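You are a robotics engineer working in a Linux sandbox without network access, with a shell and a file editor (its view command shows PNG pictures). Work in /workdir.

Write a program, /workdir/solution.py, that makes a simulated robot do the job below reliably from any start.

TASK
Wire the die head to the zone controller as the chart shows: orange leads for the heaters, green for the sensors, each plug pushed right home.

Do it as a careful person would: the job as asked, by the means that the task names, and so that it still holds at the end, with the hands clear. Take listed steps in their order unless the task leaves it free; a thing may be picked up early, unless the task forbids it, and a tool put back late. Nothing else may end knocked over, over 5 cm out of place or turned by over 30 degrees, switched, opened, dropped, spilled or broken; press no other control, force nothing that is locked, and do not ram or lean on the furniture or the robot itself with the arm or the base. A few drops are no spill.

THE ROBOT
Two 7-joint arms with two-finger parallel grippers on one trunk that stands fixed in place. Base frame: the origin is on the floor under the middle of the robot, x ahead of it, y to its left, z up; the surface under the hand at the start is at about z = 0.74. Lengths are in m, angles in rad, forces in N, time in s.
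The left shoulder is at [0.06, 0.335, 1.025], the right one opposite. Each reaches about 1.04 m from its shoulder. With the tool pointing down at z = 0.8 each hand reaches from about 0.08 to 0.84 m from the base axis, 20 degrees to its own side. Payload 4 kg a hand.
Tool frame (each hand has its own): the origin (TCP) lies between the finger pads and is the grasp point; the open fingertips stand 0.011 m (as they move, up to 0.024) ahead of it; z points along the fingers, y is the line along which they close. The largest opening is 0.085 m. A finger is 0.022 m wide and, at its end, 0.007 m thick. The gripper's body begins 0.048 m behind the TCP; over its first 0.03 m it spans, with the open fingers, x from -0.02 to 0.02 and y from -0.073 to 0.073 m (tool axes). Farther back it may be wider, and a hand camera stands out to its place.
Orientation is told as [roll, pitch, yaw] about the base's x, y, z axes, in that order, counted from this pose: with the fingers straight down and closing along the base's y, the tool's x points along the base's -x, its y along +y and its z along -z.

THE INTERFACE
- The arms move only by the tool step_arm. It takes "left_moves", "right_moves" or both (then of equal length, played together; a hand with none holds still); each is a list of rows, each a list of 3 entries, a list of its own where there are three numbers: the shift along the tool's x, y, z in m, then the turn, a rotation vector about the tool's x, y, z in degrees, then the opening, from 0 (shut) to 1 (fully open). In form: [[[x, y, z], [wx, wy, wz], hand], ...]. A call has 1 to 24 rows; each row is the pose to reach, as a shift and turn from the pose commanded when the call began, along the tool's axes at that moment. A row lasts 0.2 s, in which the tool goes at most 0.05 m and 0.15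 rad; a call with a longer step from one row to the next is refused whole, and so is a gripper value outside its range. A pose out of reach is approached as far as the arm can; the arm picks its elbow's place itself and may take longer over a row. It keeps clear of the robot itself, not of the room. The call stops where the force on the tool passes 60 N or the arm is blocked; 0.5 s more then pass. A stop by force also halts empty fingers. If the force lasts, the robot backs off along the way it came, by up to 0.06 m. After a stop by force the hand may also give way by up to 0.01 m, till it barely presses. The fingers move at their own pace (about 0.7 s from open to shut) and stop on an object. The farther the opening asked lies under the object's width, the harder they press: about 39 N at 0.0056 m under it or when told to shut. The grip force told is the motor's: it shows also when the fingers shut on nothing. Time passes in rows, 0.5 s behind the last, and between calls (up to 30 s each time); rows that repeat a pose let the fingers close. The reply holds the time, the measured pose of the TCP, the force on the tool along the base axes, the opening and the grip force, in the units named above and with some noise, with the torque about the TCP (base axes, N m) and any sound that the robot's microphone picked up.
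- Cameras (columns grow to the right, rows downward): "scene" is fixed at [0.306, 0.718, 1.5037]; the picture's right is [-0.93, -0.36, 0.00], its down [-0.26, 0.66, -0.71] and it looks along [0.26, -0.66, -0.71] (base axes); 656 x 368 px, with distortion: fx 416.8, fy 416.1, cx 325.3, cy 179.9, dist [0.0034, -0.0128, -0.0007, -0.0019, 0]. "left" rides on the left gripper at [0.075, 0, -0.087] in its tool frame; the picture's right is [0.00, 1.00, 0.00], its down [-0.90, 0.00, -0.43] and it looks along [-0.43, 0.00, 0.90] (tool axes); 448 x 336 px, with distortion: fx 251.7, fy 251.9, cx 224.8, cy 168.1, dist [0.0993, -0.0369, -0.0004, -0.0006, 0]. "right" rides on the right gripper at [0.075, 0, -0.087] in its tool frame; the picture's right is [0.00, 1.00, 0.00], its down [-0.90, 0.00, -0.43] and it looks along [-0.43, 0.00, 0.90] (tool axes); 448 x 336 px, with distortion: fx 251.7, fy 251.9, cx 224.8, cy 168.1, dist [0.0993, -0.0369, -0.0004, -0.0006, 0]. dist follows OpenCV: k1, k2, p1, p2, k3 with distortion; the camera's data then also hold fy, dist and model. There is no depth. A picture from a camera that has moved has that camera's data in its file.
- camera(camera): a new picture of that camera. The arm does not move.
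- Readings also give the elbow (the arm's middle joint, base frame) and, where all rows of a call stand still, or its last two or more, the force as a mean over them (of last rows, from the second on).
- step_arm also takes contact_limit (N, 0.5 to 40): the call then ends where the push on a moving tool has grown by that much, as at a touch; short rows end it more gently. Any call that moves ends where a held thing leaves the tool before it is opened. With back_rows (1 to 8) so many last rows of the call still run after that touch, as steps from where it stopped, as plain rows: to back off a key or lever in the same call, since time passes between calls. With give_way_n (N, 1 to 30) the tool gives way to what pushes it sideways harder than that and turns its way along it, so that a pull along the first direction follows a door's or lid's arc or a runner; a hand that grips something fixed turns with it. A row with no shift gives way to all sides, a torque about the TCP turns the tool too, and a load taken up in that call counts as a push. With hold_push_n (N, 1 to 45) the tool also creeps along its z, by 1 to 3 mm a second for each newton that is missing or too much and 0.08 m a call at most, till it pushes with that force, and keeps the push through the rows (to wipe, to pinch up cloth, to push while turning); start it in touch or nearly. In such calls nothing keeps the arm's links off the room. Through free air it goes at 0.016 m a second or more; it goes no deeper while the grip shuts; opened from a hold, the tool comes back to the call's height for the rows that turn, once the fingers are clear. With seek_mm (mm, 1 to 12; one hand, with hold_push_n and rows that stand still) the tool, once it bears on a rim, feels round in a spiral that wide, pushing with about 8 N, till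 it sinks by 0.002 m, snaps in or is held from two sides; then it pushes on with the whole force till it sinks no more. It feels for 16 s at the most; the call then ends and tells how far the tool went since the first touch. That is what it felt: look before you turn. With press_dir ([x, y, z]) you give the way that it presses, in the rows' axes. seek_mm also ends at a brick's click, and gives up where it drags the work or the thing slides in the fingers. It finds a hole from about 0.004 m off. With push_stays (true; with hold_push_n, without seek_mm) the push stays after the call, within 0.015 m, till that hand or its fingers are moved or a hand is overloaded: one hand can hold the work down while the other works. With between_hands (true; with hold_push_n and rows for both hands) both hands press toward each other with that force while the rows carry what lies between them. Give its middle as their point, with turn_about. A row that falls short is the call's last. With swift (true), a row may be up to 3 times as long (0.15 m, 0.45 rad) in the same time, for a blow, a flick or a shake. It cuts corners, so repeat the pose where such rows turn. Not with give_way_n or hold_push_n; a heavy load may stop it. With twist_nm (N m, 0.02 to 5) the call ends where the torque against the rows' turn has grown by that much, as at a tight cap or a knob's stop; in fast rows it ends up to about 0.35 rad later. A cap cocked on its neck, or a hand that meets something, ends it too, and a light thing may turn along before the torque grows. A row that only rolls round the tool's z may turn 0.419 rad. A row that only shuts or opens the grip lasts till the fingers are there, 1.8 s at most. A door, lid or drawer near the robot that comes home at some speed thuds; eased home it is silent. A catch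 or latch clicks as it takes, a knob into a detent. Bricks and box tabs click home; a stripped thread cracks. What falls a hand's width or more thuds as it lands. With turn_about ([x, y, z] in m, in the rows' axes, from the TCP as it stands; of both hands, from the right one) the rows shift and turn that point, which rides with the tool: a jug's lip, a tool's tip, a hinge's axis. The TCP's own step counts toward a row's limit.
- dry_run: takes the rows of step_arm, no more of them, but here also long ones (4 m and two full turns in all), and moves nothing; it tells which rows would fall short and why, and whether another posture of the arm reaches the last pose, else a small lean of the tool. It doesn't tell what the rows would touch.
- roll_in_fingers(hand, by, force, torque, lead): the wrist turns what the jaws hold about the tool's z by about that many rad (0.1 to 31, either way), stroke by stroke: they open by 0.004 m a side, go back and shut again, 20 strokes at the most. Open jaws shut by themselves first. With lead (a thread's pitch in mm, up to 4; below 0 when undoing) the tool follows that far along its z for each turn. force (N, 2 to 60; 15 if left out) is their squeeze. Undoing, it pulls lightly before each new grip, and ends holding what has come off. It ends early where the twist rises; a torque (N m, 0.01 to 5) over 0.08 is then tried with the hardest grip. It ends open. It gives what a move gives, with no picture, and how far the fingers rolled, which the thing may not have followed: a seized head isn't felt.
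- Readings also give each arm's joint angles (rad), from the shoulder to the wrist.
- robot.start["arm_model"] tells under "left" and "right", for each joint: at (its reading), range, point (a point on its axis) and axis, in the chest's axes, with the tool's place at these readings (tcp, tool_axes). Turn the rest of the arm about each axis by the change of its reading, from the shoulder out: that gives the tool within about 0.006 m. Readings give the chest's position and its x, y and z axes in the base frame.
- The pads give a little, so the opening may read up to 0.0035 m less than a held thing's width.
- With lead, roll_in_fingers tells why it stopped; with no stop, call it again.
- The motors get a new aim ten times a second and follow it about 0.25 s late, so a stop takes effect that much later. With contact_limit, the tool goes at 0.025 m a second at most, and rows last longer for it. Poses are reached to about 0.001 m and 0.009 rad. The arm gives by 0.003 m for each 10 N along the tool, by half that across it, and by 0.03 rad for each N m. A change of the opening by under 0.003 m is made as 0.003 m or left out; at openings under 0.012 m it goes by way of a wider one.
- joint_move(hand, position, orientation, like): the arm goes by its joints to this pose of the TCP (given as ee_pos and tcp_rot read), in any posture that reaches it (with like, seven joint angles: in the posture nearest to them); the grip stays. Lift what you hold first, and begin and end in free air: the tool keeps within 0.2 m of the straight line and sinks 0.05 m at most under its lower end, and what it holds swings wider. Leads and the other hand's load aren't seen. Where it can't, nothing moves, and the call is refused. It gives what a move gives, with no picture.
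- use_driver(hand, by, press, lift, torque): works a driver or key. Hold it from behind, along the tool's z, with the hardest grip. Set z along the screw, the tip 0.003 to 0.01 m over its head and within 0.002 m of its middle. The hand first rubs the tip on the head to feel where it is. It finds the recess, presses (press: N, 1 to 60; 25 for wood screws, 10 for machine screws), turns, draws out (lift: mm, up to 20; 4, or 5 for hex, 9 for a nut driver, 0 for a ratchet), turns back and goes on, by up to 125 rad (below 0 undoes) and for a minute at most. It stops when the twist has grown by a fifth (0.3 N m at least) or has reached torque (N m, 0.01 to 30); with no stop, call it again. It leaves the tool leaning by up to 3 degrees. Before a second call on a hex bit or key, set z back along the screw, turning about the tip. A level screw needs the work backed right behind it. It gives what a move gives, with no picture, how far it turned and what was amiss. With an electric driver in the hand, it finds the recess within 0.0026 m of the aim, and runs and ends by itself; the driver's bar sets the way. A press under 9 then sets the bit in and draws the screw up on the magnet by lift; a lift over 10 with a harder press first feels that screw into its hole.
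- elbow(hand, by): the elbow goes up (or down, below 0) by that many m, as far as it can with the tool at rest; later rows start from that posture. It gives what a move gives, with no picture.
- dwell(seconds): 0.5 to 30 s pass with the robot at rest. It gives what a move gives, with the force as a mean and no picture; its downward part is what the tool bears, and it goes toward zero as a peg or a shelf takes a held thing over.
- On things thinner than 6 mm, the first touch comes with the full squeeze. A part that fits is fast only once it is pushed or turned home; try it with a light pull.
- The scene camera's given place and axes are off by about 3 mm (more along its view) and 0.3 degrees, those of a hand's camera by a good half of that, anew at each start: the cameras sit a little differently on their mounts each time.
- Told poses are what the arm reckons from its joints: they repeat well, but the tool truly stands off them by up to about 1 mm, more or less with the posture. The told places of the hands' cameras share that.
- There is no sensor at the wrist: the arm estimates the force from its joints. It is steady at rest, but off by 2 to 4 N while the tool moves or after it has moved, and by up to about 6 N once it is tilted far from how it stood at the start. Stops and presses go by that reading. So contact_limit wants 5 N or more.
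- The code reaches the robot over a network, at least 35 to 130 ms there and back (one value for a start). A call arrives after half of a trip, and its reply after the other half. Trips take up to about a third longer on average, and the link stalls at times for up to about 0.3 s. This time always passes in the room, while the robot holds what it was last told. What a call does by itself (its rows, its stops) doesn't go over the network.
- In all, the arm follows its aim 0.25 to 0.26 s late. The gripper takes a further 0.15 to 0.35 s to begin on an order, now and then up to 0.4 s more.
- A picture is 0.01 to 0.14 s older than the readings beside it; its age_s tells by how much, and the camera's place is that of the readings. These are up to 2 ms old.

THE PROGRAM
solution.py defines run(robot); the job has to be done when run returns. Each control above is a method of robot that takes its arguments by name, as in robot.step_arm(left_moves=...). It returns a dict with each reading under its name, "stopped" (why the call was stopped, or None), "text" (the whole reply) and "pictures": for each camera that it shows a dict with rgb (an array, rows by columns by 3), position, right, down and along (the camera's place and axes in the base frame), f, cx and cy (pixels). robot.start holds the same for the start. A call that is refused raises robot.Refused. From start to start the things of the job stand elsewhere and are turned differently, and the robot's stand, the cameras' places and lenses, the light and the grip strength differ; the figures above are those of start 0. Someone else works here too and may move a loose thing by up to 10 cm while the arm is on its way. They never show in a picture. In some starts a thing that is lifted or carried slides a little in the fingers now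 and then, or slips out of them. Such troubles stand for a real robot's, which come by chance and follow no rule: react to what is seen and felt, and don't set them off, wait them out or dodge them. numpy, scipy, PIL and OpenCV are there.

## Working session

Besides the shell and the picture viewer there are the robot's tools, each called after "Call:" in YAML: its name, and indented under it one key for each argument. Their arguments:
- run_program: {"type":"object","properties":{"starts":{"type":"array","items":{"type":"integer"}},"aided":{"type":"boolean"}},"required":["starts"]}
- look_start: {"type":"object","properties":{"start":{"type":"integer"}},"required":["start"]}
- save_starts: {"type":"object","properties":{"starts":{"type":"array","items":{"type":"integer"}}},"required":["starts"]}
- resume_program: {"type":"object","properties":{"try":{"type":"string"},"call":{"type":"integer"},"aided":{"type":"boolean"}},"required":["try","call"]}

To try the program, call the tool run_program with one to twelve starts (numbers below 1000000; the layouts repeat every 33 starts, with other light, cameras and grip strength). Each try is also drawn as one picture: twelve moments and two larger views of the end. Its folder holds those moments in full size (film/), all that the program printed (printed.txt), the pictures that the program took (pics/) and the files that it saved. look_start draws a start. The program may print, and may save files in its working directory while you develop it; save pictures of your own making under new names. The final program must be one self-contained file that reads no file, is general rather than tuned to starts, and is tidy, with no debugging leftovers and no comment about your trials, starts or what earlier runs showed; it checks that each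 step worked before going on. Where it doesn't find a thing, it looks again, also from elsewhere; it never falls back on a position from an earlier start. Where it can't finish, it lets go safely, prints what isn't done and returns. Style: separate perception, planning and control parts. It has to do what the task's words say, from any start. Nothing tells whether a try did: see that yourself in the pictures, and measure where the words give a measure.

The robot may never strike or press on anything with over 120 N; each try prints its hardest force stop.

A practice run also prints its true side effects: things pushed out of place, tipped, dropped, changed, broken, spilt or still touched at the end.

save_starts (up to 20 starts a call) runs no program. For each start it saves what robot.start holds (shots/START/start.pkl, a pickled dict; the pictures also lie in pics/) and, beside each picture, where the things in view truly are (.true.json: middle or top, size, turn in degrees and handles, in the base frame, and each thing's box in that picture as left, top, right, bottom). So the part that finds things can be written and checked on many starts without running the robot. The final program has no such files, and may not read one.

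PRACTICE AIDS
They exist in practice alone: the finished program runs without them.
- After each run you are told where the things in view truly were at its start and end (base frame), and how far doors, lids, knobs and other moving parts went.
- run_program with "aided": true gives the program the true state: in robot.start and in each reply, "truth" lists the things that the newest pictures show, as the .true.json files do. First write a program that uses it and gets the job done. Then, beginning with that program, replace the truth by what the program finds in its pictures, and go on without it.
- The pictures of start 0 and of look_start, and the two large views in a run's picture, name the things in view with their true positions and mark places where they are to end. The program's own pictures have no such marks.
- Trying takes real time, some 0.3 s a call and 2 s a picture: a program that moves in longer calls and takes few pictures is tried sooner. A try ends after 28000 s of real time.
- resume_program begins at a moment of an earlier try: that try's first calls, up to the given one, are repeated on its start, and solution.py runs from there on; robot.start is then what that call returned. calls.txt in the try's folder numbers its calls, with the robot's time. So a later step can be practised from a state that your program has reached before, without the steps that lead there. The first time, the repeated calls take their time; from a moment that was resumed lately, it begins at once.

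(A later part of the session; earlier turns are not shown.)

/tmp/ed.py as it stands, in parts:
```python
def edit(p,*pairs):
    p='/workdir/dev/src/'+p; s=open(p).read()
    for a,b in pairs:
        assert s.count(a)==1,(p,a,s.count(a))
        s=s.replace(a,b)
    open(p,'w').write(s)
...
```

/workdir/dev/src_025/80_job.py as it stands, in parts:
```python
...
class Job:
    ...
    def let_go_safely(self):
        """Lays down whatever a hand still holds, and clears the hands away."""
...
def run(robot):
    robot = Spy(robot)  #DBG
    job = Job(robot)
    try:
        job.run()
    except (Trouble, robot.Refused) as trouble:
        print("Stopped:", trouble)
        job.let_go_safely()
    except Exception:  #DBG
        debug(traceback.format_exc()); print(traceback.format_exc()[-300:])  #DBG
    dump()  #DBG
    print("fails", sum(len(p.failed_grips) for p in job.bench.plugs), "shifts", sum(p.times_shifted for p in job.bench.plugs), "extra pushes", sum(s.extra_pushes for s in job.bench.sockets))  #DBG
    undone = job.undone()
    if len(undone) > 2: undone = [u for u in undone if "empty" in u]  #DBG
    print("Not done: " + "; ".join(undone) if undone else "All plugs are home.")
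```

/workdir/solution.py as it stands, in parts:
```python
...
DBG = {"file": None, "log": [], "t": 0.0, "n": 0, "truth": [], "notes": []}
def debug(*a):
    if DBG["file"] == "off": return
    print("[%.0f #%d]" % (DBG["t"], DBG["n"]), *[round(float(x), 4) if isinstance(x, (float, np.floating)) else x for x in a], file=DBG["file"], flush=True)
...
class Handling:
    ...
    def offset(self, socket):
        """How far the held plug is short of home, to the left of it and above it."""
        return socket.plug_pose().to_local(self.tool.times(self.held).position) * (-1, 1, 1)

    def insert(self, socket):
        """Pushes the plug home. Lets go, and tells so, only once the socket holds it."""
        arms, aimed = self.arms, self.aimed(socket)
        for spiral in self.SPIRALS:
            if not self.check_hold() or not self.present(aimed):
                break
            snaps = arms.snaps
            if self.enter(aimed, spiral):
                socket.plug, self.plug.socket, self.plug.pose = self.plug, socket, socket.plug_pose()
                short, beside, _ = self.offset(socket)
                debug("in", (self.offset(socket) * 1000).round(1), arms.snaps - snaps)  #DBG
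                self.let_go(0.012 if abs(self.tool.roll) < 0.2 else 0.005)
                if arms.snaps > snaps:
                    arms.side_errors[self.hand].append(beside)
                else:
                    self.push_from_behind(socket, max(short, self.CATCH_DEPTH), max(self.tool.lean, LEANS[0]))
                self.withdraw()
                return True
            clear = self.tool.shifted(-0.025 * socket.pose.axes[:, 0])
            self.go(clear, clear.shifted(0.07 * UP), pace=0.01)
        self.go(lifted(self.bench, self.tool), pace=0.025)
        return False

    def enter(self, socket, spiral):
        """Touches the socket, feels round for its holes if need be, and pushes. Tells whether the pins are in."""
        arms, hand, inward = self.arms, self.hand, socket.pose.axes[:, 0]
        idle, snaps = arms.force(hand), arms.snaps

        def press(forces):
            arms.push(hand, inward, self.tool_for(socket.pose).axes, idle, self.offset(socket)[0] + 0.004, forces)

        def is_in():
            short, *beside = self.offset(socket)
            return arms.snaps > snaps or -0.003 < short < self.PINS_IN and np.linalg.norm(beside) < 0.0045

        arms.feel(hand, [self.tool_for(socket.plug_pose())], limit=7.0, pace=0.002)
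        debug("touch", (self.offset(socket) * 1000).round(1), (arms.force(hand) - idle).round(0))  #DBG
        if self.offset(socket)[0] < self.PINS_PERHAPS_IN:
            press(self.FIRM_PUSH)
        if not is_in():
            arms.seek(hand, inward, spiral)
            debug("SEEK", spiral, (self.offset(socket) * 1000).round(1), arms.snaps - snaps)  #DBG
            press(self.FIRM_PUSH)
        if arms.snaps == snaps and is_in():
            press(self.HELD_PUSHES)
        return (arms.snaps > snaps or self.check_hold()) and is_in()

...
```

View /workdir/v/a.png

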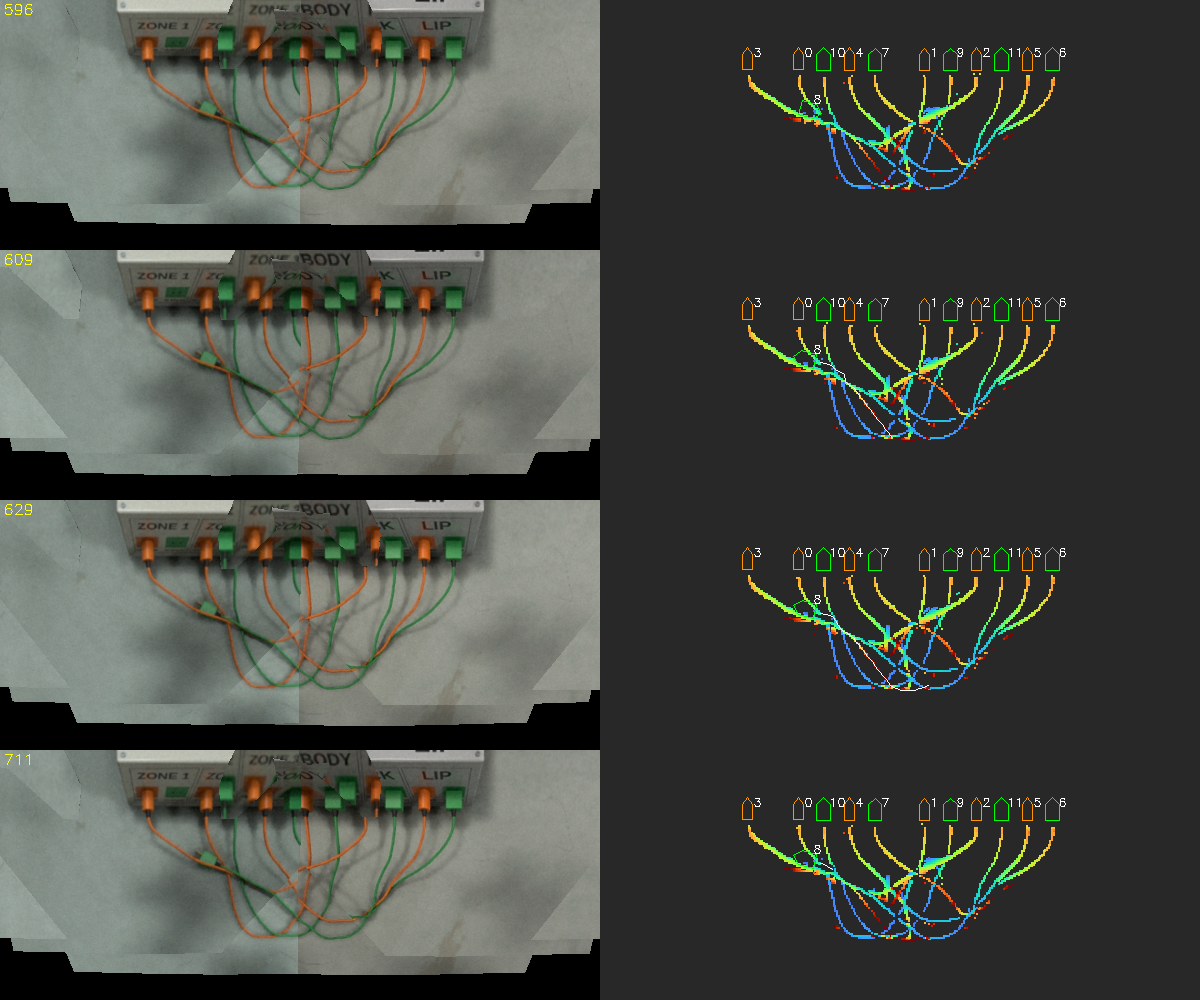

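View /workdir/runs/025_start147/film.png

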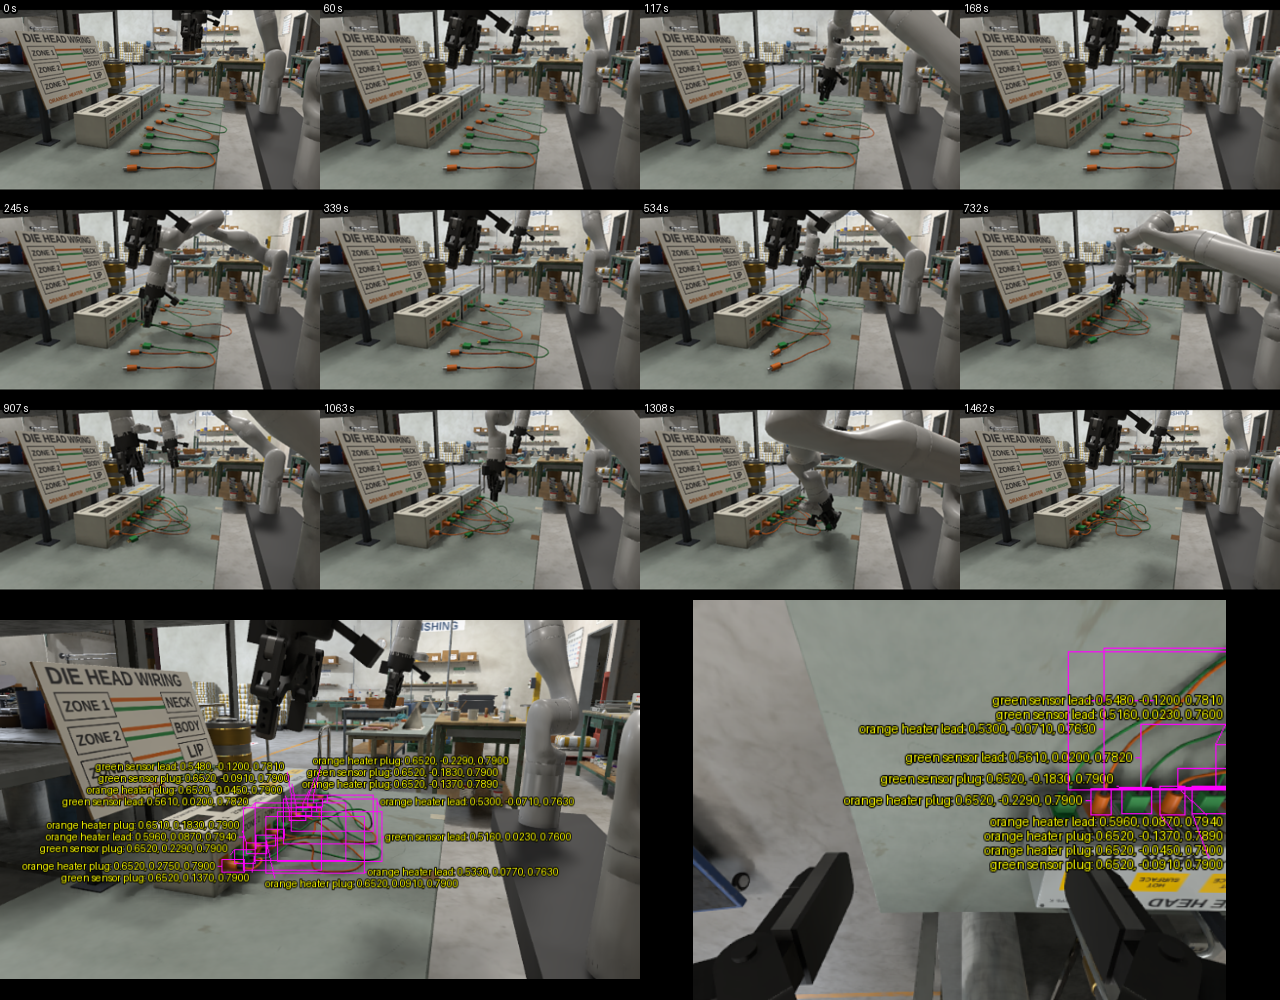

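```bash
cd /workdir; cat dev/src/10_view.py dev/src/20_panels.py dev/src/25_chart.py dev/src/50_bench.py | grep -v '#DBG'
```

```text
# ----------------------------------------------------------------------------------------------------------------------
# Perception: pictures
# ----------------------------------------------------------------------------------------------------------------------

class View:
    """A hand camera's picture. `warmth` is about 1 on orange, -1 on green and 0 on grey."""

    def __init__(self, picture, hand, tool, opening, mount_error):
        self.hand, self.tool = hand, tool
        self.rgb = np.asarray(picture["rgb"], np.float32)
        u, _, v = np.linalg.svd(np.array([picture["right"], picture["down"], picture["along"]], float).T)
        self.told = Pose(np.array(picture["position"], float), u @ v)
        self.focal = np.array([picture["f"], picture.get("fy", picture["f"])])
        self.centre = np.array([picture["cx"], picture["cy"]])
        self.distortion = np.array(picture.get("dist", np.zeros(5)), float)
        self.correct(mount_error)
        self.grey = self.rgb.mean(axis=2)
        smooth = cv2.GaussianBlur(self.rgb, (0, 0), 0.6) + 6.0
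        ratio = np.log(smooth[..., 0] / smooth[..., 1])
        self.warmth = (ratio - np.median(ratio[self.grey > np.median(self.grey)])) / 0.6
        self.tinged = {kind: cv2.dilate(colour_share(self.warmth, kind), np.ones((3, 3))) for kind in KINDS}
        self.clear = np.ones(self.grey.shape, np.float32)
        for block, side in itertools.product(gripper_blocks(opening)[:3], (-1, 1)):
            self.cover(tool.to_base([(x, side * y, z) for z, *span in block for x in span[:2] for y in span[2:]]))

    def clear_of(self, bodies):
        """The mask of what is in plain view, less what lies behind these convex bodies."""
        clear = self.clear.copy()
        for corners in bodies:
            outline = cv2.convexHull(np.round(self.project(corners) * 8).astype(np.int32))
            cv2.fillConvexPoly(clear, outline, 0.0, shift=3)
        return clear

    def cover(self, corners):
        self.clear = self.clear_of([corners])

    def correct(self, mount_error):
        self.pose = self.told.times(Pose(mount_error[:3], Rotation.from_rotvec(mount_error[3:]).as_matrix()))

    def project(self, points):
        local = self.pose.to_local(points)
        depth = np.maximum(local[..., 2], 1e-4)
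        x, y = np.clip(local[..., 0] / depth, -1.4, 1.4), np.clip(local[..., 1] / depth, -1.2, 1.2)
        k1, k2, p1, p2, k3 = self.distortion
        r2 = x * x + y * y
        gain = 1 + r2 * (k1 + r2 * (k2 + r2 * k3))
        bent = np.stack([x * gain + 2 * p1 * x * y + p2 * (r2 + 2 * x * x),
                         y * gain + p1 * (r2 + 2 * y * y) + 2 * p2 * x * y], axis=-1)
        return bent * self.focal + self.centre

    def rays(self, pixels):
        normal = (np.reshape(pixels, (-1, 1, 2)) - self.centre) / self.focal
        plain = cv2.undistortPoints(normal, np.eye(3), self.distortion).reshape(-1, 2)
        return np.c_[plain, np.ones(len(plain))] @ self.pose.axes.T

    def sees(self, points):
        return self.sample(self.clear, points) > 0.99

    def sample(self, channel, points):
        return sample_at(channel, self.project(points))


def sample_at(channel, pixels):
    return ndimage.map_coordinates(channel, pixels.reshape(-1, 2).T[::-1], order=1).reshape(pixels.shape[:-1])


def plane_grid(origin, across, down, columns, rows):
    """Points origin + column * across + row * down, as an image of places."""
    return origin + np.asarray(columns)[None, :, None] * across + np.asarray(rows)[:, None, None] * down


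def colour_share(warmth, kind):
    """How surely a pixel has the colour of this kind of lead, from 0 to 1."""
    return np.clip((kind.warmth_sign * warmth - 0.15) / 0.4, 0.0, 1.0)


def peak_offset(before, at, after):
    bend = before - 2 * at + after
    return 0.5 * (before - after) / bend if bend < 0 else 0.0


# ----------------------------------------------------------------------------------------------------------------------
# Perception: the socket panels
# ----------------------------------------------------------------------------------------------------------------------

@dataclass(eq=False)
class Panel:
    """The front of a box. Its frame lies in the middle of the row of sockets, with x into the box."""
    pose: Pose

    def socket(self, index):
        return self.pose.times(Pose(np.array([0.0, socket_offset(index), 0.0]), np.eye(3)))

    def corners(self):
        return self.pose.to_base((np.array(list(itertools.product((0, 1), (-0.5, 0.5), (0, 1)))) * BOX_SIZE
                                  - SOCKET_HEIGHT * UP))

    def surface(self):
        """Points all over the front, the sides and the top of the box."""
        shares = np.stack(np.meshgrid(*[np.linspace(0, 1, int(size / 0.007)) for size in BOX_SIZE]), -1).reshape(-1, 3)
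        x, y, z = shares.T
        outer = shares[(x == 0) | (y == 0) | (y == 1) | (z == 1)]
        return self.pose.to_base((outer - (0, 0.5, 0)) * BOX_SIZE - SOCKET_HEIGHT * UP)


def socket_offset(index):
    return ((SOCKET_COUNT - 1) / 2 - index) * SOCKET_PITCH


def socket_kind(index):
    return KINDS[index % 2]


def socket_plate(pose):
    """The corners of the coloured square round a socket."""
    return pose.to_base(list(itertools.product([0.0], (-0.019, 0.019), (-0.018, 0.018))))


def find_panels(views):
    """The two rows of alternating orange and green sockets, roughly placed, the left one first; or None."""
    step = 0.003
    xs, ys = np.arange(0.40, 0.90, step), np.arange(-0.70, 0.70, step)
    grid = plane_grid((ROUGH_TABLE_Z + SOCKET_HEIGHT) * UP, heading(0), heading(np.pi / 2), xs, ys)
    maps = [{kind: cv2.GaussianBlur(colour_share(view.sample(view.warmth, grid), kind), (0, 0), 0.007 / step)
             for kind in KINDS} for view in views]
    best, best_yaw = np.zeros(grid.shape[:2]), np.zeros(grid.shape[:2])
    for yaw in np.radians(np.arange(-30, 30.1, 1.5)):
        shares = []
        for index in range(SOCKET_COUNT):
            shift = heading(yaw + np.pi / 2) * socket_offset(index) / step
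            move = np.array([[1, 0, -shift[0]], [0, 1, -shift[1]]])
            shares.append([cv2.warpAffine(colours[socket_kind(index)], move, (len(xs), len(ys))) for colours in maps])
        score = (np.min(shares, axis=0) + np.mean(shares, axis=0)).max(axis=0) / 2
        best_yaw[score > best] = yaw
        best = np.maximum(best, score)
    panels = []
    for _ in range(2):
        cell = np.unravel_index(best.argmax(), best.shape)
        if best[cell] < 0.45:
            return None
        panels.append(Panel(Pose(grid[cell], turned(best_yaw[cell]))))
        best[np.abs(ys - grid[cell][1]) < 0.9 * BOX_SIZE[1]] = 0
    return sorted(panels, key=lambda panel: -panel.pose.position[1])


def find_socket(view, socket, kind):
    """The pixel at the middle of a socket that lies near the given pose, or None where it isn't in full view."""
    step = 0.0004
    ticks = np.arange(-75, 76) * step
    grid = plane_grid(socket.position, socket.axes[:, 1], socket.axes[:, 2], ticks, ticks)
    brightness = np.log(view.sample(view.rgb[..., 0 if kind is HEATER else 1], grid) + 6.0).astype(np.float32)
    colour = colour_share(view.sample(view.warmth, grid), kind)
    across, upward = np.meshgrid(ticks[45:-45], ticks[45:-45])
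    off_hole = np.min([np.hypot(across - pin, upward) for pin in kind.pins], axis=0) - kind.pin_radius
    pattern = np.clip(off_hole / 0.0012, 0, 1).astype(np.float32)
    likeness = cv2.matchTemplate(brightness, pattern, cv2.TM_CCOEFF_NORMED)
    surround = cv2.matchTemplate(colour.astype(np.float32), pattern / pattern.sum(), cv2.TM_CCORR)
    likeness[surround < 0.75] = 0
    row, column = np.unravel_index(likeness[1:-1, 1:-1].argmax(), np.array(likeness.shape) - 2) + np.ones(2, int)
    if likeness[row - 1:row + 2, column - 1:column + 2].min() < 0.4:
        return None
    place = (grid[row + 30, column + 30]
             + step * peak_offset(*likeness[row, column - 1:column + 2]) * socket.axes[:, 1]
             + step * peak_offset(*likeness[row - 1:row + 2, column]) * socket.axes[:, 2])
    return view.project(place) if view.sees(grid[row:row + 61:10, column:column + 61:10]).all() else None


def calibrate(views, panels):
    """Fits the panels' poses and the hand cameras' mounting errors to the sockets seen in all views.

    Moves the panels, corrects the views and returns the mounting errors by hand, or None if too little is seen.
    """
    scale = np.r_[np.full(3, 0.0018), np.full(3, 0.0035)]

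    def unpack(values):
        for number, panel in enumerate(panels):
            panel.pose = Pose(np.r_[values[3 * number:3 * number + 2], values[6]], turned(values[3 * number + 2]))
        mounts = dict(zip(HANDS, values[7:].reshape(2, 6) * scale))
        for view in views:
            view.correct(mounts[view.hand])
        return mounts

    def misses(values, sightings):
        unpack(values)
        places = {panel: panel.pose.to_base([[0, socket_offset(index), 0] for index in range(SOCKET_COUNT)])
                  for panel in panels}
        errors = [(view.project(places[panel][index]) - pixel) / 0.4 for view, panel, index, pixel in sightings]
        return np.r_[np.ravel(errors), values[7:], (values[6] - ROUGH_TABLE_Z - SOCKET_HEIGHT) / 0.002]

    values = np.r_[np.ravel([[*panel.pose.position[:2], panel.pose.yaw] for panel in panels]),
                   panels[0].pose.position[2], np.zeros(12)]
    for loss in ("soft_l1", "cauchy", "cauchy"):
        sightings = [(view, panel, index, pixel) for view in views for panel in panels for index in range(SOCKET_COUNT)
                     if view.sees(panel.socket(index).position)
                     and (pixel := find_socket(view, panel.socket(index), socket_kind(index))) is not None]
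        if min(sum(sighting[1] is panel for sighting in sightings) for panel in panels) < 5:
            return None
        fit = least_squares(misses, values, args=(sightings,), loss=loss, f_scale=2.0, x_scale="jac")
        values = fit.x
    return unpack(values) if np.median(np.abs(fit.fun[:-13])) < 2.5 else None


# ----------------------------------------------------------------------------------------------------------------------
# Perception: the chart
# ----------------------------------------------------------------------------------------------------------------------

def panel_labels(view, panel):
    """The word over each pair of sockets, as a grey picture cut to its ink."""
    labels = []
    for index in range(0, SOCKET_COUNT, 2):
        middle = panel.socket(index).toward(panel.socket(index + 1), 0.5)
        grid = plane_grid(middle.position, -middle.axes[:, 1], -UP,
                          np.arange(-0.04, 0.04, 0.0005), np.arange(-0.055, -0.028, 0.0005))
        grey = view.sample(view.grey, grid).astype(np.float32)
        left, top, width, height = cv2.boundingRect((grey < np.percentile(grey, [5, 80]).mean()).astype(np.uint8))
        labels.append(grey[max(top - 2, 0):top + height + 2, max(left - 2, 0):left + width + 2])
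    return labels


def chart_rows(view, controller):
    """For each pair of an orange and a green bar on the chart, grey pictures of what is written at its two ends."""
    board = controller.pose.times(Pose(np.array([0.2, 0.0, 0.23]), turned(pitch=-0.26)))
    grid = plane_grid(board.position, -board.axes[:, 1], -board.axes[:, 2],
                      np.arange(-0.35, 0.35, 0.001), np.arange(-0.25, 0.2, 0.001))
    grey, warmth = view.sample(view.grey, grid).astype(np.float32), view.sample(view.warmth, grid)
    bars = {}
    for kind in KINDS:
        mask = cv2.morphologyEx((colour_share(warmth, kind) > 0.4).astype(np.uint8), cv2.MORPH_OPEN, np.ones((1, 41)))
        bars[kind] = [np.array([left, left + width, top + height / 2])
                      for left, top, width, height, _ in cv2.connectedComponentsWithStats(mask)[2][1:]
                      if width > 70 and height < 0.15 * width]
    rows = []
    for orange, green in itertools.product(bars[HEATER], bars[SENSOR]):
        left, right, level = (orange + green) / 2
        length = right - left
        if np.abs(orange - green).max() < 0.17 * length:
            rows.append([cv2.getRectSubPix(grey, (int(0.9 * length), int(0.36 * length)), (column, level))
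                         for column in (left - 0.42 * length, right + 0.42 * length)])
    return rows


def word_likeness(label, cell):
    """How well a label's word matches what is written in a cell of the chart, at any size; 1 at best."""
    best = 0.0
    for share, stretch in itertools.product(np.arange(0.28, 0.7, 0.015), (0.9, 0.95, 1.0, 1.05, 1.1)):
        height = round(share * cell.shape[0])
        width = round(stretch * share * cell.shape[0] * label.shape[1] / label.shape[0])
        if 4 < width <= cell.shape[1]:
            pattern = cv2.resize(label, (width, height), interpolation=cv2.INTER_AREA)
            best = max(best, cv2.matchTemplate(cell, pattern, cv2.TM_CCOEFF_NORMED).max())
    return best


def read_chart(chart_view, label_views, panels):
    """The chart's rows as (pair of sockets on the left panel, pair on the right one); None if it is not legible."""
    rows = chart_rows(chart_view, panels[0])
    if len(rows) != SOCKET_COUNT // 2:
        return None
    columns = []
    for view, panel, cells in zip(label_views, panels, zip(*rows)):
        likeness = np.array([[word_likeness(label, cell) for label in panel_labels(view, panel)] for cell in cells])
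        matched = {order: likeness[range(len(rows)), order] for order in itertools.permutations(range(len(rows)))}
        best, second = sorted(matched, key=lambda order: -matched[order].sum())[:2]
        if matched[best].min() < 0.7 or matched[best].sum() - matched[second].sum() < 0.015:
            return None
        columns.append(best)
    return list(zip(*columns))


# ----------------------------------------------------------------------------------------------------------------------
# Perception: what is known of the bench
# ----------------------------------------------------------------------------------------------------------------------

@dataclass(eq=False)
class Socket:
    """`partner` is the socket that the chart joins it to."""
    kind: Kind
    pose: Pose
    name: str
    partner: "Socket" = None
    plug: "Plug" = None
    extra_pushes: int = 0
    is_checked: bool = False

    def plug_pose(self, way_out=0.0):
        """Where its plug is, when that much short of being home."""
        return self.pose.shifted((0.0015 - self.kind.half_length - way_out) * self.pose.axes[:, 0])

    def way_out(self, pose):
        return -self.plug_pose().to_local(pose.position)[0]


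@dataclass(eq=False)
class Plug:
    """`partner` is the plug at the other end of its lead, and `cord` the line that its cord is seen to follow."""
    kind: Kind
    pose: Pose
    partner: "Plug" = None
    socket: Socket = None
    cord: np.ndarray = None
    is_seen: bool = True
    close_pose: Pose = None
    failed_grips: list = field(default_factory=list)
    times_shifted: int = 0

    def follow(self, pose):
        """Takes the pose seen from afar, but trusts an earlier close look as to which end has the pins."""
        close = self.close_pose
        is_reversed = close and close.distance(pose) < 0.008 and close.axes[:, 0] @ pose.axes[:, 0] < -0.7
        self.pose = Pose(pose.position, pose.axes @ turned(np.pi)) if is_reversed else pose

    def surface(self):
        kind = self.kind
        body = np.array(list(itertools.product(np.linspace(-1, 1, 5), (-1, 0, 1), (-1, 1))))
        ends = [[-kind.tail_length, 0.0, 0.003], [kind.half_length + kind.pin_length, 0.0, 0.0]]
        return self.pose.to_base(np.r_[body * (kind.half_length, kind.half_width, kind.half_height), ends])


class Bench:
    """The sockets, the plugs and the cords. `middle` lies between the panels, level with the sockets."""

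    def __init__(self, panels, chart):
        self.panels = panels
        self.middle = panels[0].pose.toward(panels[1].pose, 0.5)
        self.table_z = self.middle.position[2] - SOCKET_HEIGHT
        self.box_points = np.concatenate([panel.surface() for panel in panels])
        self.sockets = [Socket(socket_kind(index), panel.socket(index),
                               f"{socket_kind(index).name} socket {index // 2 + 1} of the {name}")
                        for panel, name in zip(panels, ("controller", "die head")) for index in range(SOCKET_COUNT)]
        for (zone, part), offset in itertools.product(chart, (0, 1)):
            first, second = self.sockets[2 * zone + offset], self.sockets[SOCKET_COUNT + 2 * part + offset]
            first.partner, second.partner = second, first
        self.plugs = []
        self.cords = dict.fromkeys(KINDS, np.zeros((0, 3)))

    def loose_plugs(self, kind=None):
        return [plug for plug in self.plugs if not plug.socket and kind in (None, plug.kind)]

    def loose_leads(self):
        """The two plugs of each lead that is not begun, the left one first."""
        return [(plug, plug.partner) for plug in self.loose_plugs()
                if plug.partner and not plug.partner.socket and self.across(plug.pose) > self.across(plug.partner.pose)]

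    def solids(self):
        """Points on what stands fast: the boxes and the plugs in their sockets."""
        return np.concatenate([self.box_points] + [plug.surface() for plug in self.plugs if plug.socket])

    def across(self, pose):
        """How far something lies to the left of the middle."""
        return self.middle.to_local(pose.position)[1]

    def is_pinned(self, plug):
        """Tells whether the loose cord of another lead lies on this plug, so that it would be carried along."""
        cords = [other.cord for other in self.loose_plugs() if other not in (plug, plug.partner)]
        x, y, z = Pose(plug.pose.position, turned(plug.pose.yaw)).to_local(np.concatenate([np.zeros((0, 3)), *cords])).T
        return bool(np.any((np.abs(x) < plug.kind.tail_length) & (np.abs(y) < plug.kind.half_width)
                           & (z > 0.002) & (z < plug.kind.half_height + 0.008)))

    def hide_fixtures(self, view):
        for panel in self.panels:
            view.cover(panel.corners())
        for plug in self.plugs:
            if plug.socket:
                view.cover(plug.pose.to_base(1.3 * plug_body(plug.kind)))

    def check_sockets(self, views):
        """Takes a plug for loose again where the views show its socket empty."""
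        for socket in self.sockets:
            if socket.plug:
                back = socket.plug_pose().to_base([[-0.01, y, socket.kind.half_height] for y in (-0.005, 0.0, 0.005)])
                shares = [colour_share(view.sample(view.warmth, back), socket.kind).max()
                          for view in views if view.sees(back).all()]
                if shares and np.median(shares) < 0.3:
                    socket.plug.socket, socket.plug, socket.extra_pushes = None, None, 0

    def track_plugs(self, views):
        """Matches the plugs that lie in these views to the known ones. Tells whether all of them are found."""
        sightings = find_loose_plugs(views, self.table_z, self.loose_plugs(),
                                     lambda kind, place: -0.45 < self.middle.to_local(place)[0] < 0.2)
        for kind in KINDS:
            loose, seen = self.loose_plugs(kind), [sighting for sighting in sightings if sighting.kind is kind]
            costs = np.full((len(loose), len(seen) + len(loose)), 1.25)
            for (row, plug), (column, sighting) in itertools.product(enumerate(loose), enumerate(seen)):
                costs[row, column] = np.sqrt(plug.pose.distance(sighting.pose)) + 2.5 * sighting.misfit
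            rows, columns = linear_sum_assignment(costs)
            for row, column in zip(rows, columns):
                loose[row].is_seen = column < len(seen)
                if loose[row].is_seen:
                    loose[row].follow(seen[column].pose)
            new = [sighting for column, sighting in enumerate(seen) if column not in columns and sighting.misfit < 0.3]
            missing = SOCKET_COUNT - sum(plug.kind is kind for plug in self.plugs)
            self.plugs += [Plug(kind, sighting.pose) for sighting in sorted(new, key=lambda new: new.misfit)[:missing]]
        return len(self.plugs) == len(self.sockets) and all(plug.is_seen for plug in self.loose_plugs())

    def track_cords(self, views):
        self.cords = find_cords(views, self.middle.shifted(-SOCKET_HEIGHT * UP), self.loose_plugs())
        for plug in self.loose_plugs():
            plug.cord = trace_cord(self.cords, plug.kind, plug.pose)

    def pair_plugs(self):
        """Finds out which plugs share a lead."""
        for kind in KINDS:
            all_known = sum(plug.kind is kind for plug in self.plugs) == SOCKET_COUNT
            single = [plug for plug in self.loose_plugs(kind) if not plug.partner]
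            doubts = {pair: pairing_doubt(*pair) for pair in itertools.permutations(single, 2)}
            pairings = [list(zip(order[::2], order[1::2])) for order in itertools.permutations(single)]
            for first, second in min(pairings, key=lambda pairs: sum(doubts[pair] for pair in pairs)):
                if all_known or doubts[first, second] < 1.2:
                    first.partner, second.partner = second, first


def seated_offset(view, socket):
    """How far a plug stands out of its socket and to its side, in a view from above; NaN where none is seen there."""
    view.cover(socket_plate(socket.pose))
    patch = PlugPatch(view, socket.kind, socket.plug_pose().position)
    guess = min(np.arange(-0.002, 0.014, 0.002), key=lambda out: patch.outline_misfit(socket.plug_pose(out)))
    straight = fit_plug([patch], socket.plug_pose(guess), x=0.003)
    askew = fit_plug([patch], straight, x=0.003, y=0.002, yaw=0.1)
    is_seen = patch.outline_misfit(askew) < 0.35 and patch.share_in_view(askew) > 0.3
    back = socket.pose.to_local(askew.to_base([-socket.kind.half_length, 0.0, 0.0]))
    return (socket.way_out(straight), back[1]) if is_seen else (np.nan, np.nan)


def seated_offsets(view, sockets):
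    """The same for all of a panel's sockets, less the small error of the view that they have in common."""
    offsets = np.array([seated_offset(view, socket) for socket in sockets])
    return offsets - np.clip(np.median(np.nan_to_num(offsets), axis=0), (-0.0005, -0.002), (0.0008, 0.002))
```

```bash
cd /workdir; grep -v '#DBG' dev/src/30_plugs.py; cat dev/build.py
```

```text
# ----------------------------------------------------------------------------------------------------------------------
# Perception: plugs
# ----------------------------------------------------------------------------------------------------------------------

@dataclass(eq=False)
class Sighting:
    """A plug as seen in a view. `misfit` is near 0 where the picture shows just its outline."""
    kind: Kind
    pose: Pose
    misfit: float
    view: View

    def is_at(self, kind, place):
        return kind is self.kind and np.linalg.norm(place - self.pose.position) < 0.016


class PlugPatch:
    """The part of a view round one plug, for comparing with the plug's outline at trial poses."""

    def __init__(self, view, kind, place):
        self.view, self.kind = view, kind
        self.pixel_size = view.pose.to_local(place)[2] / view.focal[0]
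        self.stride, pixels = self.pick_pixels(np.round(view.project(place)).astype(int), int(0.034 / self.pixel_size))
        pixels = pixels[np.all((pixels >= 0) & (pixels < view.grey.shape[::-1]), axis=1)]
        self.pixels = pixels[view.clear[pixels[:, 1], pixels[:, 0]] > 0.5]
        at = self.pixels[:, 1], self.pixels[:, 0]
        self.colour = colour_share(view.warmth[at], kind)
        self.uncovered = np.maximum(1.0 - 0.8 * view.tinged[kind.other][at], self.colour)
        self.brightness = np.percentile(np.r_[view.grey[at], 0], 70) + 1.0

    def pick_pixels(self, middle, reach):
        stride = max(1, reach // 22)
        ticks = np.arange(-reach, reach + 1, stride)
        return stride, middle + np.stack(np.meshgrid(ticks, ticks), -1).reshape(-1, 2)

    def depth_in(self, corners):
        """How many pixels each pixel lies inside the outline of this convex body, and the outline's area."""
        outline = cv2.convexHull(self.view.project(corners).astype(np.float32))[:, 0]
        edges = np.roll(outline, -1, axis=0) - outline
        inward = edges[:, ::-1] * (-1, 1) / (np.linalg.norm(edges, axis=1, keepdims=True) + 1e-9)
        return (self.pixels @ inward.T - np.sum(outline * inward, axis=1)).min(axis=1), cv2.contourArea(outline)

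    def weights(self, depth):
        """How much each pixel counts: not far outside the outline, and little where another colour lies over it."""
        return self.uncovered * np.clip(2.0 + depth * self.pixel_size / 0.003, 0.0, 1.0)

    def misses(self, pose):
        """Each pixel's difference from a plug's body at this pose."""
        depth, area = self.depth_in(pose.to_base(plug_body(self.kind)))
        on_body = np.clip(0.7 + depth / (1.0 + self.stride), 0.0, 1.0)
        return self.weights(depth) * (self.colour - on_body) * self.stride / np.sqrt(area + 1.0)

    def share_in_view(self, pose):
        depth, area = self.depth_in(pose.to_base(plug_body(self.kind)))
        return np.clip(0.7 + depth / (1.0 + self.stride), 0.0, 1.0).sum() * self.stride ** 2 / (area + 1.0)

    def outline_misfit(self, pose):
        return float(np.sum(self.misses(pose) ** 2))

    def tail_misfit(self, pose):
        """From 0 to 1, how little the view shows of a black boot behind the plug and of a cord that leaves it."""
        view, kind = self.view, self.kind
        boot = pose.to_base(np.outer(kind.half_length + np.array([0.003, 0.005, 0.007]), [-1, 0, 0])) + 0.002 * UP
        cord = pose.to_base([-kind.tail_length, 0, 0]) - np.array(
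            [np.outer(np.linspace(0.004, 0.022, 7), turned(bend) @ pose.axes[:, 0])
             for bend in np.linspace(-0.4, 0.4, 9)])
        pale = np.clip(2.5 * view.sample(view.grey, boot) / self.brightness - 1.0, 0.0, 1.0)
        bare = 1.0 - colour_share(view.sample(view.warmth, cord), kind)
        return (self.unless_hidden(boot, pale).mean() + self.unless_hidden(cord, bare).mean(axis=1).min()) / 2

    def unless_hidden(self, points, doubts):
        """The doubts, made middling where something covers the points."""
        is_covered = colour_share(self.view.sample(self.view.warmth, points), self.kind.other) > 0.9
        return np.where(self.view.sees(points) & ~is_covered, doubts, 0.5)

    def pins_behind(self, pose):
        """From 0 to 1, how clearly two brass pins show to either side of where a sensor plug's boot should be."""
        if self.kind is not SENSOR:
            return 0.0
        lines = [[(-SENSOR.half_length - x, y, 0.0) for x in (0.004, 0.006, 0.008, 0.01)] for y in (*SENSOR.pins, 0.0)]
        *pins, between = np.clip(self.view.sample(self.view.warmth, pose.to_base(lines)), 0.0, 0.4).mean(axis=1)
        return np.clip((min(pins) - between - 0.02) / 0.1, 0.0, 1.0)

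    def end_misfit(self, pose):
        return 0.4 * self.tail_misfit(pose) + 0.25 * self.pins_behind(pose)

    def misfit(self, pose):
        return self.outline_misfit(pose) + max(0.0, 0.9 - self.share_in_view(pose)) + self.end_misfit(pose)

    def sighting(self, pose):
        return Sighting(self.kind, pose, self.misfit(pose), self.view)


class HeldPatch(PlugPatch):
    """A strip along a plug between the fingers. The place of the black boot in its outline shows how it is pitched."""

    def pick_pixels(self, middle, reach):
        half_width = int(0.0065 / self.pixel_size)
        ticks = np.arange(-half_width, half_width + 1), np.arange(-reach, reach + 1)
        return 1, middle + np.stack(np.meshgrid(*ticks), -1).reshape(-1, 2)

    def misses(self, pose):
        depths = [self.depth_in(pose.to_base(part))[0] for part in (plug_body(self.kind), *plug_tail(self.kind))]
        body, boot, cord = [np.clip(edge + depth / 2.5, 0.0, 1.0) for depth, edge in zip(depths, (0.8, 0.1, 0.8))]
        backdrop = self.colour * (self.pixels[:, 1] < self.pixels[:, 1].mean())
        coloured = np.maximum(np.maximum(body, backdrop) * (1.0 - boot), cord)
        return self.weights(np.max(depths, axis=0)) * (self.colour - coloured) * self.pixel_size / 0.018


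def nudged(pose, change):
    """The pose after a shift along its x, y and z, a turn about the vertical, a pitch and a roll."""
    return Pose(pose.position + turned(pose.yaw) @ change[:3],
                turned(change[3] + pose.yaw, change[4]) @ turned(-pose.yaw) @ pose.axes @ turned(roll=change[5]))


def fit_plug(patches, guess, stiffness=0.01, x=0.0, y=0.0, z=0.0, yaw=0.0, pitch=0.0, roll=0.0):
    """The pose that fits the patches best. It differs from the guess in the given ways, by about the given amounts."""
    spreads = np.diag([x, y, z, yaw, pitch, roll])
    spreads = spreads[spreads.any(axis=1)]

    def misses(changes):
        pose = nudged(guess, changes @ spreads)
        return np.concatenate([patch.misses(pose) for patch in patches] + [stiffness * changes])

    def slopes(changes):
        return np.transpose([(misses(changes + step) - misses(changes - step)) / 0.1
                             for step in 0.05 * np.eye(len(spreads))])

    fit = least_squares(misses, np.zeros(len(spreads)), slopes, xtol=1e-2, ftol=1e-2, max_nfev=12)
    return nudged(guess, fit.x @ spreads)


def lying_pose(kind, place, yaw, table_z, roll=0.0):
    return Pose(np.r_[place[:2], table_z + kind.size(roll)[1] / 2], turned(yaw, roll=roll))


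def is_pitched(pose):
    return abs(pose.pitch) > 0.001


def is_rolled(pose):
    return abs(pose.roll) > 0.2


def is_on_edge(pose):
    return abs(pose.roll) > 0.8


def fit_on_level(patches, guess):
    return fit_plug(patches, guess, x=0.004, y=0.004, yaw=0.25)


def fit_lying_plug(view, kind, place, table_z):
    """The best fitting plug that lies on the table near this place, whichever way it points."""
    patch = PlugPatch(view, kind, place)
    guesses = [lying_pose(kind, place, yaw, table_z, roll)
               for roll in ([0.0] if kind.is_round else [0.0, np.pi / 2]) for yaw in np.radians(range(0, 360, 15))]
    guesses.sort(key=lambda guess: patch.outline_misfit(guess) + patch.end_misfit(guess) + 0.15 * is_on_edge(guess))
    return min((patch.sighting(fit_on_level([patch], guess)) for guess in guesses[:4]),
               key=lambda sighting: sighting.misfit + 0.15 * is_on_edge(sighting.pose))


def patches_round(views, kind, pose):
    return [PlugPatch(view, kind, pose.position) for view in views]


def mean_misfit(views, kind, pose):
    return np.mean([patch.outline_misfit(pose) + 0.3 * max(0.0, 0.9 - patch.share_in_view(pose))
                    for patch in patches_round(views, kind, pose)])


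def fit_roll(views, kind, pose, table_z):
    """The best fitting pose of a lying plug, which a twisted cord may hold rolled up on an edge."""
    pose = fit_on_level(patches_round(views, kind, pose), pose)
    if kind.is_round or not is_rolled(pose) and mean_misfit(views, kind, pose) < 0.085:
        return pose
    guesses = [lying_pose(kind, pose.position, pose.yaw, table_z, roll) for roll in np.radians(range(-75, 91, 15))]
    return min((fit_on_level(patches_round(views, kind, guess), guess) for guess in guesses),
               key=lambda fit: mean_misfit(views, kind, fit) + 0.03 * is_rolled(fit))


def sight_closely(view, kind, expected, table_z):
    """A plug in a close view: near its expected pose, unless it clearly lies another way round."""
    patch = PlugPatch(view, kind, expected.position)
    may_be_rolled = is_rolled(expected) and not is_pitched(expected)
    near = patch.sighting(fit_roll([view], kind, expected, table_z) if may_be_rolled
                          else fit_on_level([patch], expected))
    anyhow = fit_lying_plug(view, kind, expected.position, table_z)
    return anyhow if anyhow.misfit < min(near.misfit - 0.15, 0.35) and anyhow.pose.angle(near.pose) > 0.5 else near


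def colour_blobs(view, kind, height):
    """Places at this height where the view shows a patch of a lead's colour that is thicker than a cord."""
    mask = (colour_share(view.warmth, kind) * view.clear > 0.5).astype(np.uint8)
    thickness = cv2.GaussianBlur(cv2.distanceTransform(mask, cv2.DIST_L2, 5), (0, 0), 1.5)
    rows, columns = np.nonzero((thickness > 1.5) & (thickness == ndimage.maximum_filter(thickness, 5)))
    if not len(rows):
        return []
    rays = view.rays(np.c_[columns, rows].astype(float))
    depths = (height - view.pose.position[2]) / np.minimum(rays[:, 2], -1e-3)
    radii = thickness[rows, columns] * depths / view.focal[0]
    places = []
    for index in np.argsort(-radii):
        place = view.pose.position + depths[index] * rays[index]
        if (0.0045 < radii[index] < 0.02 and depths[index] < 0.8
                and all(np.linalg.norm(place - other) > 0.014 for other in places)):
            places.append(place)
    return places


def cross_check(sighting, views, table_z):
    """The sighting as all views tell it: they show if the plug lies rolled or is raised off the table by cords."""
    kind, place = sighting.kind, sighting.pose.position
    views = [view for view in views if view.sees(place) and np.linalg.norm(view.pose.position - place) < 0.5]
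    if len(views) < 2:
        return sighting
    misfit = functools.partial(mean_misfit, views, kind)
    pose = fit_roll(views, kind, sighting.pose, table_z)
    if misfit(pose) > 0.15:
        ray = sighting.view.pose.position - place
        raised = min((sighting.pose.shifted(rise * ray / ray[2]) for rise in np.arange(0.0, 0.06, 0.004)), key=misfit)
        raised = fit_plug(patches_round(views, kind, raised), raised, 0.03, 0.004, 0.004, 0.004, 0.25, 0.25,
                          0.3 * (not kind.is_round))
        is_off_table = raised.position[2] > table_z + kind.half_height + 0.009
        if is_off_table and misfit(raised) < 0.8 * misfit(pose) - 0.01:
            pose = raised
    best = min((patch.sighting(pose) for patch in patches_round(views, kind, pose)), key=lambda seen: seen.misfit)
    best.misfit = (best.misfit + misfit(pose)) / 2
    return best


def distinct(rated):
    """The best rated of each group of (rating, sighting) that show the same plug."""
    found = []
    for _, sighting in sorted(rated, key=lambda entry: entry[0]):
        if not any(other.is_at(sighting.kind, sighting.pose.position) for other in found):
            found.append(sighting)
    return found


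def find_loose_plugs(views, table_z, expected, is_wanted):
    """The plugs that lie on the table, or on cords, in these views.

    The expected plugs get the benefit of the doubt where a cord hides them in part.
    """
    rated = []
    for plug, view in itertools.product(expected, views):
        if view.sees(plug.pose.position):
            guess = lying_pose(plug.kind, plug.pose.position, plug.pose.yaw, table_z, plug.pose.roll)
            patch = PlugPatch(view, plug.kind, guess.position)
            sighting = patch.sighting(fit_on_level([patch], guess))
            rated.append((sighting.misfit - 0.08, sighting))
    blobs = [(view, kind, place) for view in views for kind in KINDS
             for place in colour_blobs(view, kind, table_z + kind.half_height) if is_wanted(kind, place)]
    for view, kind, place in sorted(blobs, key=lambda blob: np.linalg.norm(blob[2] - blob[0].pose.position)):
        if not any(seen.misfit < 0.12 and seen.is_at(kind, place) for _, seen in rated):
            sighting = fit_lying_plug(view, kind, place, table_z)
            rated.append((sighting.misfit + 0.15 * is_on_edge(sighting.pose), sighting))
    likely = distinct((rating + 0.16 * seen.view.pose.distance(seen.pose), seen) for rating, seen in rated
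                      if rating < 0.5)
    checked = [cross_check(sighting, views, table_z) for sighting in likely]
    return distinct((sighting.misfit, sighting) for sighting in checked if sighting.misfit < 0.45)


def squared(held):
    """A pose in the tool's frame as the fingers set it: midway between them, and flat against them."""
    ahead, across = held.axes[:, 0] * (1, 0, 1), np.array([0.0, 1.0, 0.0])
    ahead /= np.linalg.norm(ahead)
    return Pose(held.position * (1, 0, 1), np.c_[ahead, across, np.cross(ahead, across)])


def fit_held_plug(view, kind, held, opening):
    """A plug's pose in the tool's frame, near the expected one; None where nothing explains the fingers' opening.

    A flat plug that lay rolled jams between them on two of its edges.
    """
    is_jammed = not kind.is_round and opening > 2 * kind.half_width + 0.0014
    expected = view.tool.times(squared(held))
    patch = HeldPatch(view, kind, expected.position)
    fit = functools.partial(fit_plug, [patch], stiffness=0.02, x=0.005, y=0.001, roll=0.2 * is_jammed)
    poses = [fit(nudged(expected, (0, 0, 0, 0, pitch, roll)), pitch=0.2)
             for pitch in (0.0, -0.35, 0.35) for roll in ((-0.45, 0.45) if is_jammed else (0.0,))]
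    pose = min(poses, key=lambda pose: patch.outline_misfit(pose) + 0.06 * abs(pose.pitch - expected.pitch)
               + 3 * pose.distance(expected))
    if patch.outline_misfit(pose) > 0.12:
        return None if is_jammed else squared(held)
    if abs(pose.pitch - expected.pitch) < 0.11:
        pose = fit(nudged(expected, (0, 0, 0, 0, 0, (pose.roll - expected.roll) * is_jammed)))
    roll = (pose.roll - expected.roll) * is_jammed
    if is_jammed and abs(kind.size(roll)[0] - opening) > 0.0018:
        return None
    return squared(view.tool.inverse().times(pose)).times(Pose(np.zeros(3), turned(roll=roll)))


import glob,sys
def source(dbg=True):
    out=[]
    for f in sorted(glob.glob('/workdir/dev/src/*.py')):
        if 'dbg' in f and not dbg: continue
        for l in open(f):
            if '#DBG' in l and not dbg: continue
            out.append(l)
    return ''.join(out).rstrip()+'\n'
if __name__=='__main__':
    s=source('clean' not in sys.argv)
    compile(s,'solution.py','exec')
    open('/workdir/solution.py','w').write(s); print(len(s.split('\n')),'lines')
```

```bash
cd /workdir; python3 - <<'E'
import sys; sys.path.insert(0,'/tmp')
from ed import *
edit('80_job.py',
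("""    except (Trouble, robot.Refused) as trouble:
        print("Stopped:", trouble)
        job.let_go_safely()
    except Exception:  #DBG
        debug(traceback.format_exc()); print(traceback.format_exc()[-300:])  #DBG
""","""    except Exception as trouble:
        # Whatever has gone wrong, no hand may be left holding a lead.
        print("Stopped:", trouble)
        debug(traceback.format_exc())  #DBG
        job.let_go_safely()
"""))
E
python3 dev/build.py; python3 - <<'E'
s=open('/workdir/solution.py').read()
a="""        for spiral in self.SPIRALS:
"""
assert s.count(a)==1
s=s.replace(a,"""        if self.bench.middle.position[0] > 0.69: raise ValueError("injected while carrying")
"""+a)
b="""        if self.offset(socket)[0] < self.PINS_PERHAPS_IN:
"""
assert s.count(b)==1
s=s.replace(b,"""        raise ValueError("injected at the socket")
"""+b)
open('/workdir/solution.py','w').write(s)
E
grep -n injected solution.py
```

```text
2099 lines
1814:        if self.bench.middle.position[0] > 0.69: raise ValueError("injected while carrying")
1849:        raise ValueError("injected at the socket")
```

Call:
run_program:
  starts: [116,104]
  aided: true

```text
start 116: the program ran to its end; ended at 151 s after 75 calls; force stops 0; side effects: none; picture: runs/026_start116/film.png
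truly, at the start (base frame, m): orange heater lead middle [0.47, 0.325, 0.743]; orange heater plug middle [0.622, 0.346, 0.749], turned -99.0 degrees; orange heater plug middle [0.609, 0.26, 0.749], turned -99.0 degrees; green sensor lead middle [0.515, 0.18, 0.743]; green sensor plug middle [0.666, 0.209, 0.747], turned -95.0 degrees; green sensor plug middle [0.659, 0.123, 0.747], turned -95.0 degrees; orange heater lead middle [0.504, 0.054, 0.743]; orange heater plug middle [0.656, 0.074, 0.749], turned -99.0 degrees; orange heater plug middle [0.643, -0.011, 0.749], turned -99.0 degrees; green sensor lead middle [0.47, -0.095, 0.743]; green sensor plug middle [0.622, -0.074, 0.747], turned -99.0 degrees; green sensor plug middle [0.609, -0.159, 0.747], turned -99.0 degrees; orange heater lead middle [0.528, -0.327, 0.744]; orange heater plug middle [0.66, -0.257, 0.749], turned -83.0 degrees; orange heater plug middle [0.671, -0.343, 0.749], turned -83.0 degrees; green sensor lead middle [0.445, -0.362, 0.743]
truly, at the end (base frame, m): orange heater lead middle [0.47, 0.325, 0.743]; orange heater plug middle [0.622, 0.346, 0.749], turned -99.0 degrees; orange heater plug middle [0.609, 0.26, 0.749], turned -99.0 degrees; green sensor lead middle [0.515, 0.18, 0.743]; green sensor plug middle [0.666, 0.209, 0.747], turned -95.0 degrees; green sensor plug middle [0.659, 0.13, 0.747], turned -92.0 degrees; orange heater lead middle [0.419, 0.002, 0.744]; orange heater plug middle [0.467, 0.107, 0.749], turned -73.0 degrees; orange heater plug middle [0.606, 0.017, 0.749], turned -97.0 degrees; green sensor lead middle [0.503, -0.038, 0.743]; green sensor plug middle [0.666, 0.087, 0.747], turned -64.0 degrees; green sensor plug middle [0.61, -0.159, 0.747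], turned -98.0 degrees; orange heater lead middle [0.528, -0.327, 0.744]; orange heater plug middle [0.66, -0.257, 0.749], turned -83.0 degrees; orange heater plug middle [0.671, -0.343, 0.749], turned -83.0 degrees; green sensor lead middle [0.445, -0.362, 0.743]
Stopped: injected while carrying
fails 0 shifts 1 extra pushes 0
Not done: heater socket 1 of the controller is empty; sensor socket 1 of the controller is empty; heater socket 2 of the controller is empty; sensor socket 2 of the controller is empty; heater socket 3 of the controller is empty; sensor socket 3 of the controller is empty; heater socket 1 of the die head is empty; sensor socket 1 of the die head is empty; heater socket 2 of the die head is empty; sensor socket 2 of the die head is empty; heater socket 3 of the die head is empty; sensor socket 3 of the die head is empty

start 104: the program ran to its end; ended at 162 s after 79 calls; force stops 0; side effects: none; picture: runs/026_start104/film.png
truly, at the start (base frame, m): orange heater lead middle [0.47, 0.226, 0.743]; orange heater plug middle [0.579, 0.334, 0.749], turned -62.0 degrees; orange heater plug middle [0.62, 0.257, 0.749], turned -62.0 degrees; green sensor lead middle [0.441, 0.095, 0.743]; green sensor plug middle [0.586, 0.147, 0.747], turned -87.0 degrees; green sensor plug middle [0.591, 0.061, 0.747], turned -87.0 degrees; orange heater lead middle [0.457, -0.017, 0.743]; orange heater plug middle [0.608, 0.015, 0.749], turned -95.0 degrees; orange heater plug middle [0.6, -0.072, 0.749], turned -95.0 degrees; green sensor lead middle [0.378, -0.121, 0.743]; green sensor plug middle [0.532, -0.111, 0.747], turned -103.0 degrees; green sensor plug middle [0.513, -0.195, 0.747], turned -103.0 degrees; orange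 heater lead middle [0.359, -0.269, 0.743]; orange heater plug middle [0.514, -0.248, 0.749], turned -97.0 degrees; orange heater plug middle [0.495, -0.327, 0.749], turned -94.0 degrees; green sensor lead middle [0.386, -0.375, 0.743]
truly, at the end (base frame, m): orange heater lead middle [0.47, 0.226, 0.743]; orange heater plug middle [0.579, 0.334, 0.749], turned -62.0 degrees; orange heater plug middle [0.62, 0.257, 0.749], turned -62.0 degrees; green sensor lead middle [0.482, -0.046, 0.744]; green sensor plug middle [0.587, 0.148, 0.747], turned -47.0 degrees; green sensor plug middle [0.618, -0.192, 0.747], turned -103.0 degrees; orange heater lead middle [0.436, -0.035, 0.743]; orange heater plug middle [0.558, -0.041, 0.749], turned -112.0 degrees; orange heater plug middle [0.6, -0.072, 0.749], turned -95.0 degrees; green sensor lead middle [0.378, -0.121, 0.743]; green sensor plug middle [0.532, -0.111, 0.747], turned -103.0 degrees; green sensor plug middle [0.513, -0.195, 0.747], turned -103.0 degrees; orange heater lead middle [0.359, -0.269, 0.743]; orange heater plug middle [0.514, -0.248, 0.749], turned -97.0 degrees; orange heater plug middle [0.495, -0.327, 0.749], turned -94.0 degrees; green sensor lead middle [0.386, -0.375, 0.743]
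Stopped: injected at the socket
fails 0 shifts 1 extra pushes 0
Not done: heater socket 1 of the controller is empty; sensor socket 1 of the controller is empty; heater socket 2 of the controller is empty; sensor socket 2 of the controller is empty; heater socket 3 of the controller is empty; sensor socket 3 of the controller is empty; heater socket 1 of the die head is empty; sensor socket 1 of the die head is empty; heater socket 2 of the die head is empty; sensor socket 2 of the die head is empty; heater socket 3 of the die head is empty; sensor socket 3 of the die head is empty
```

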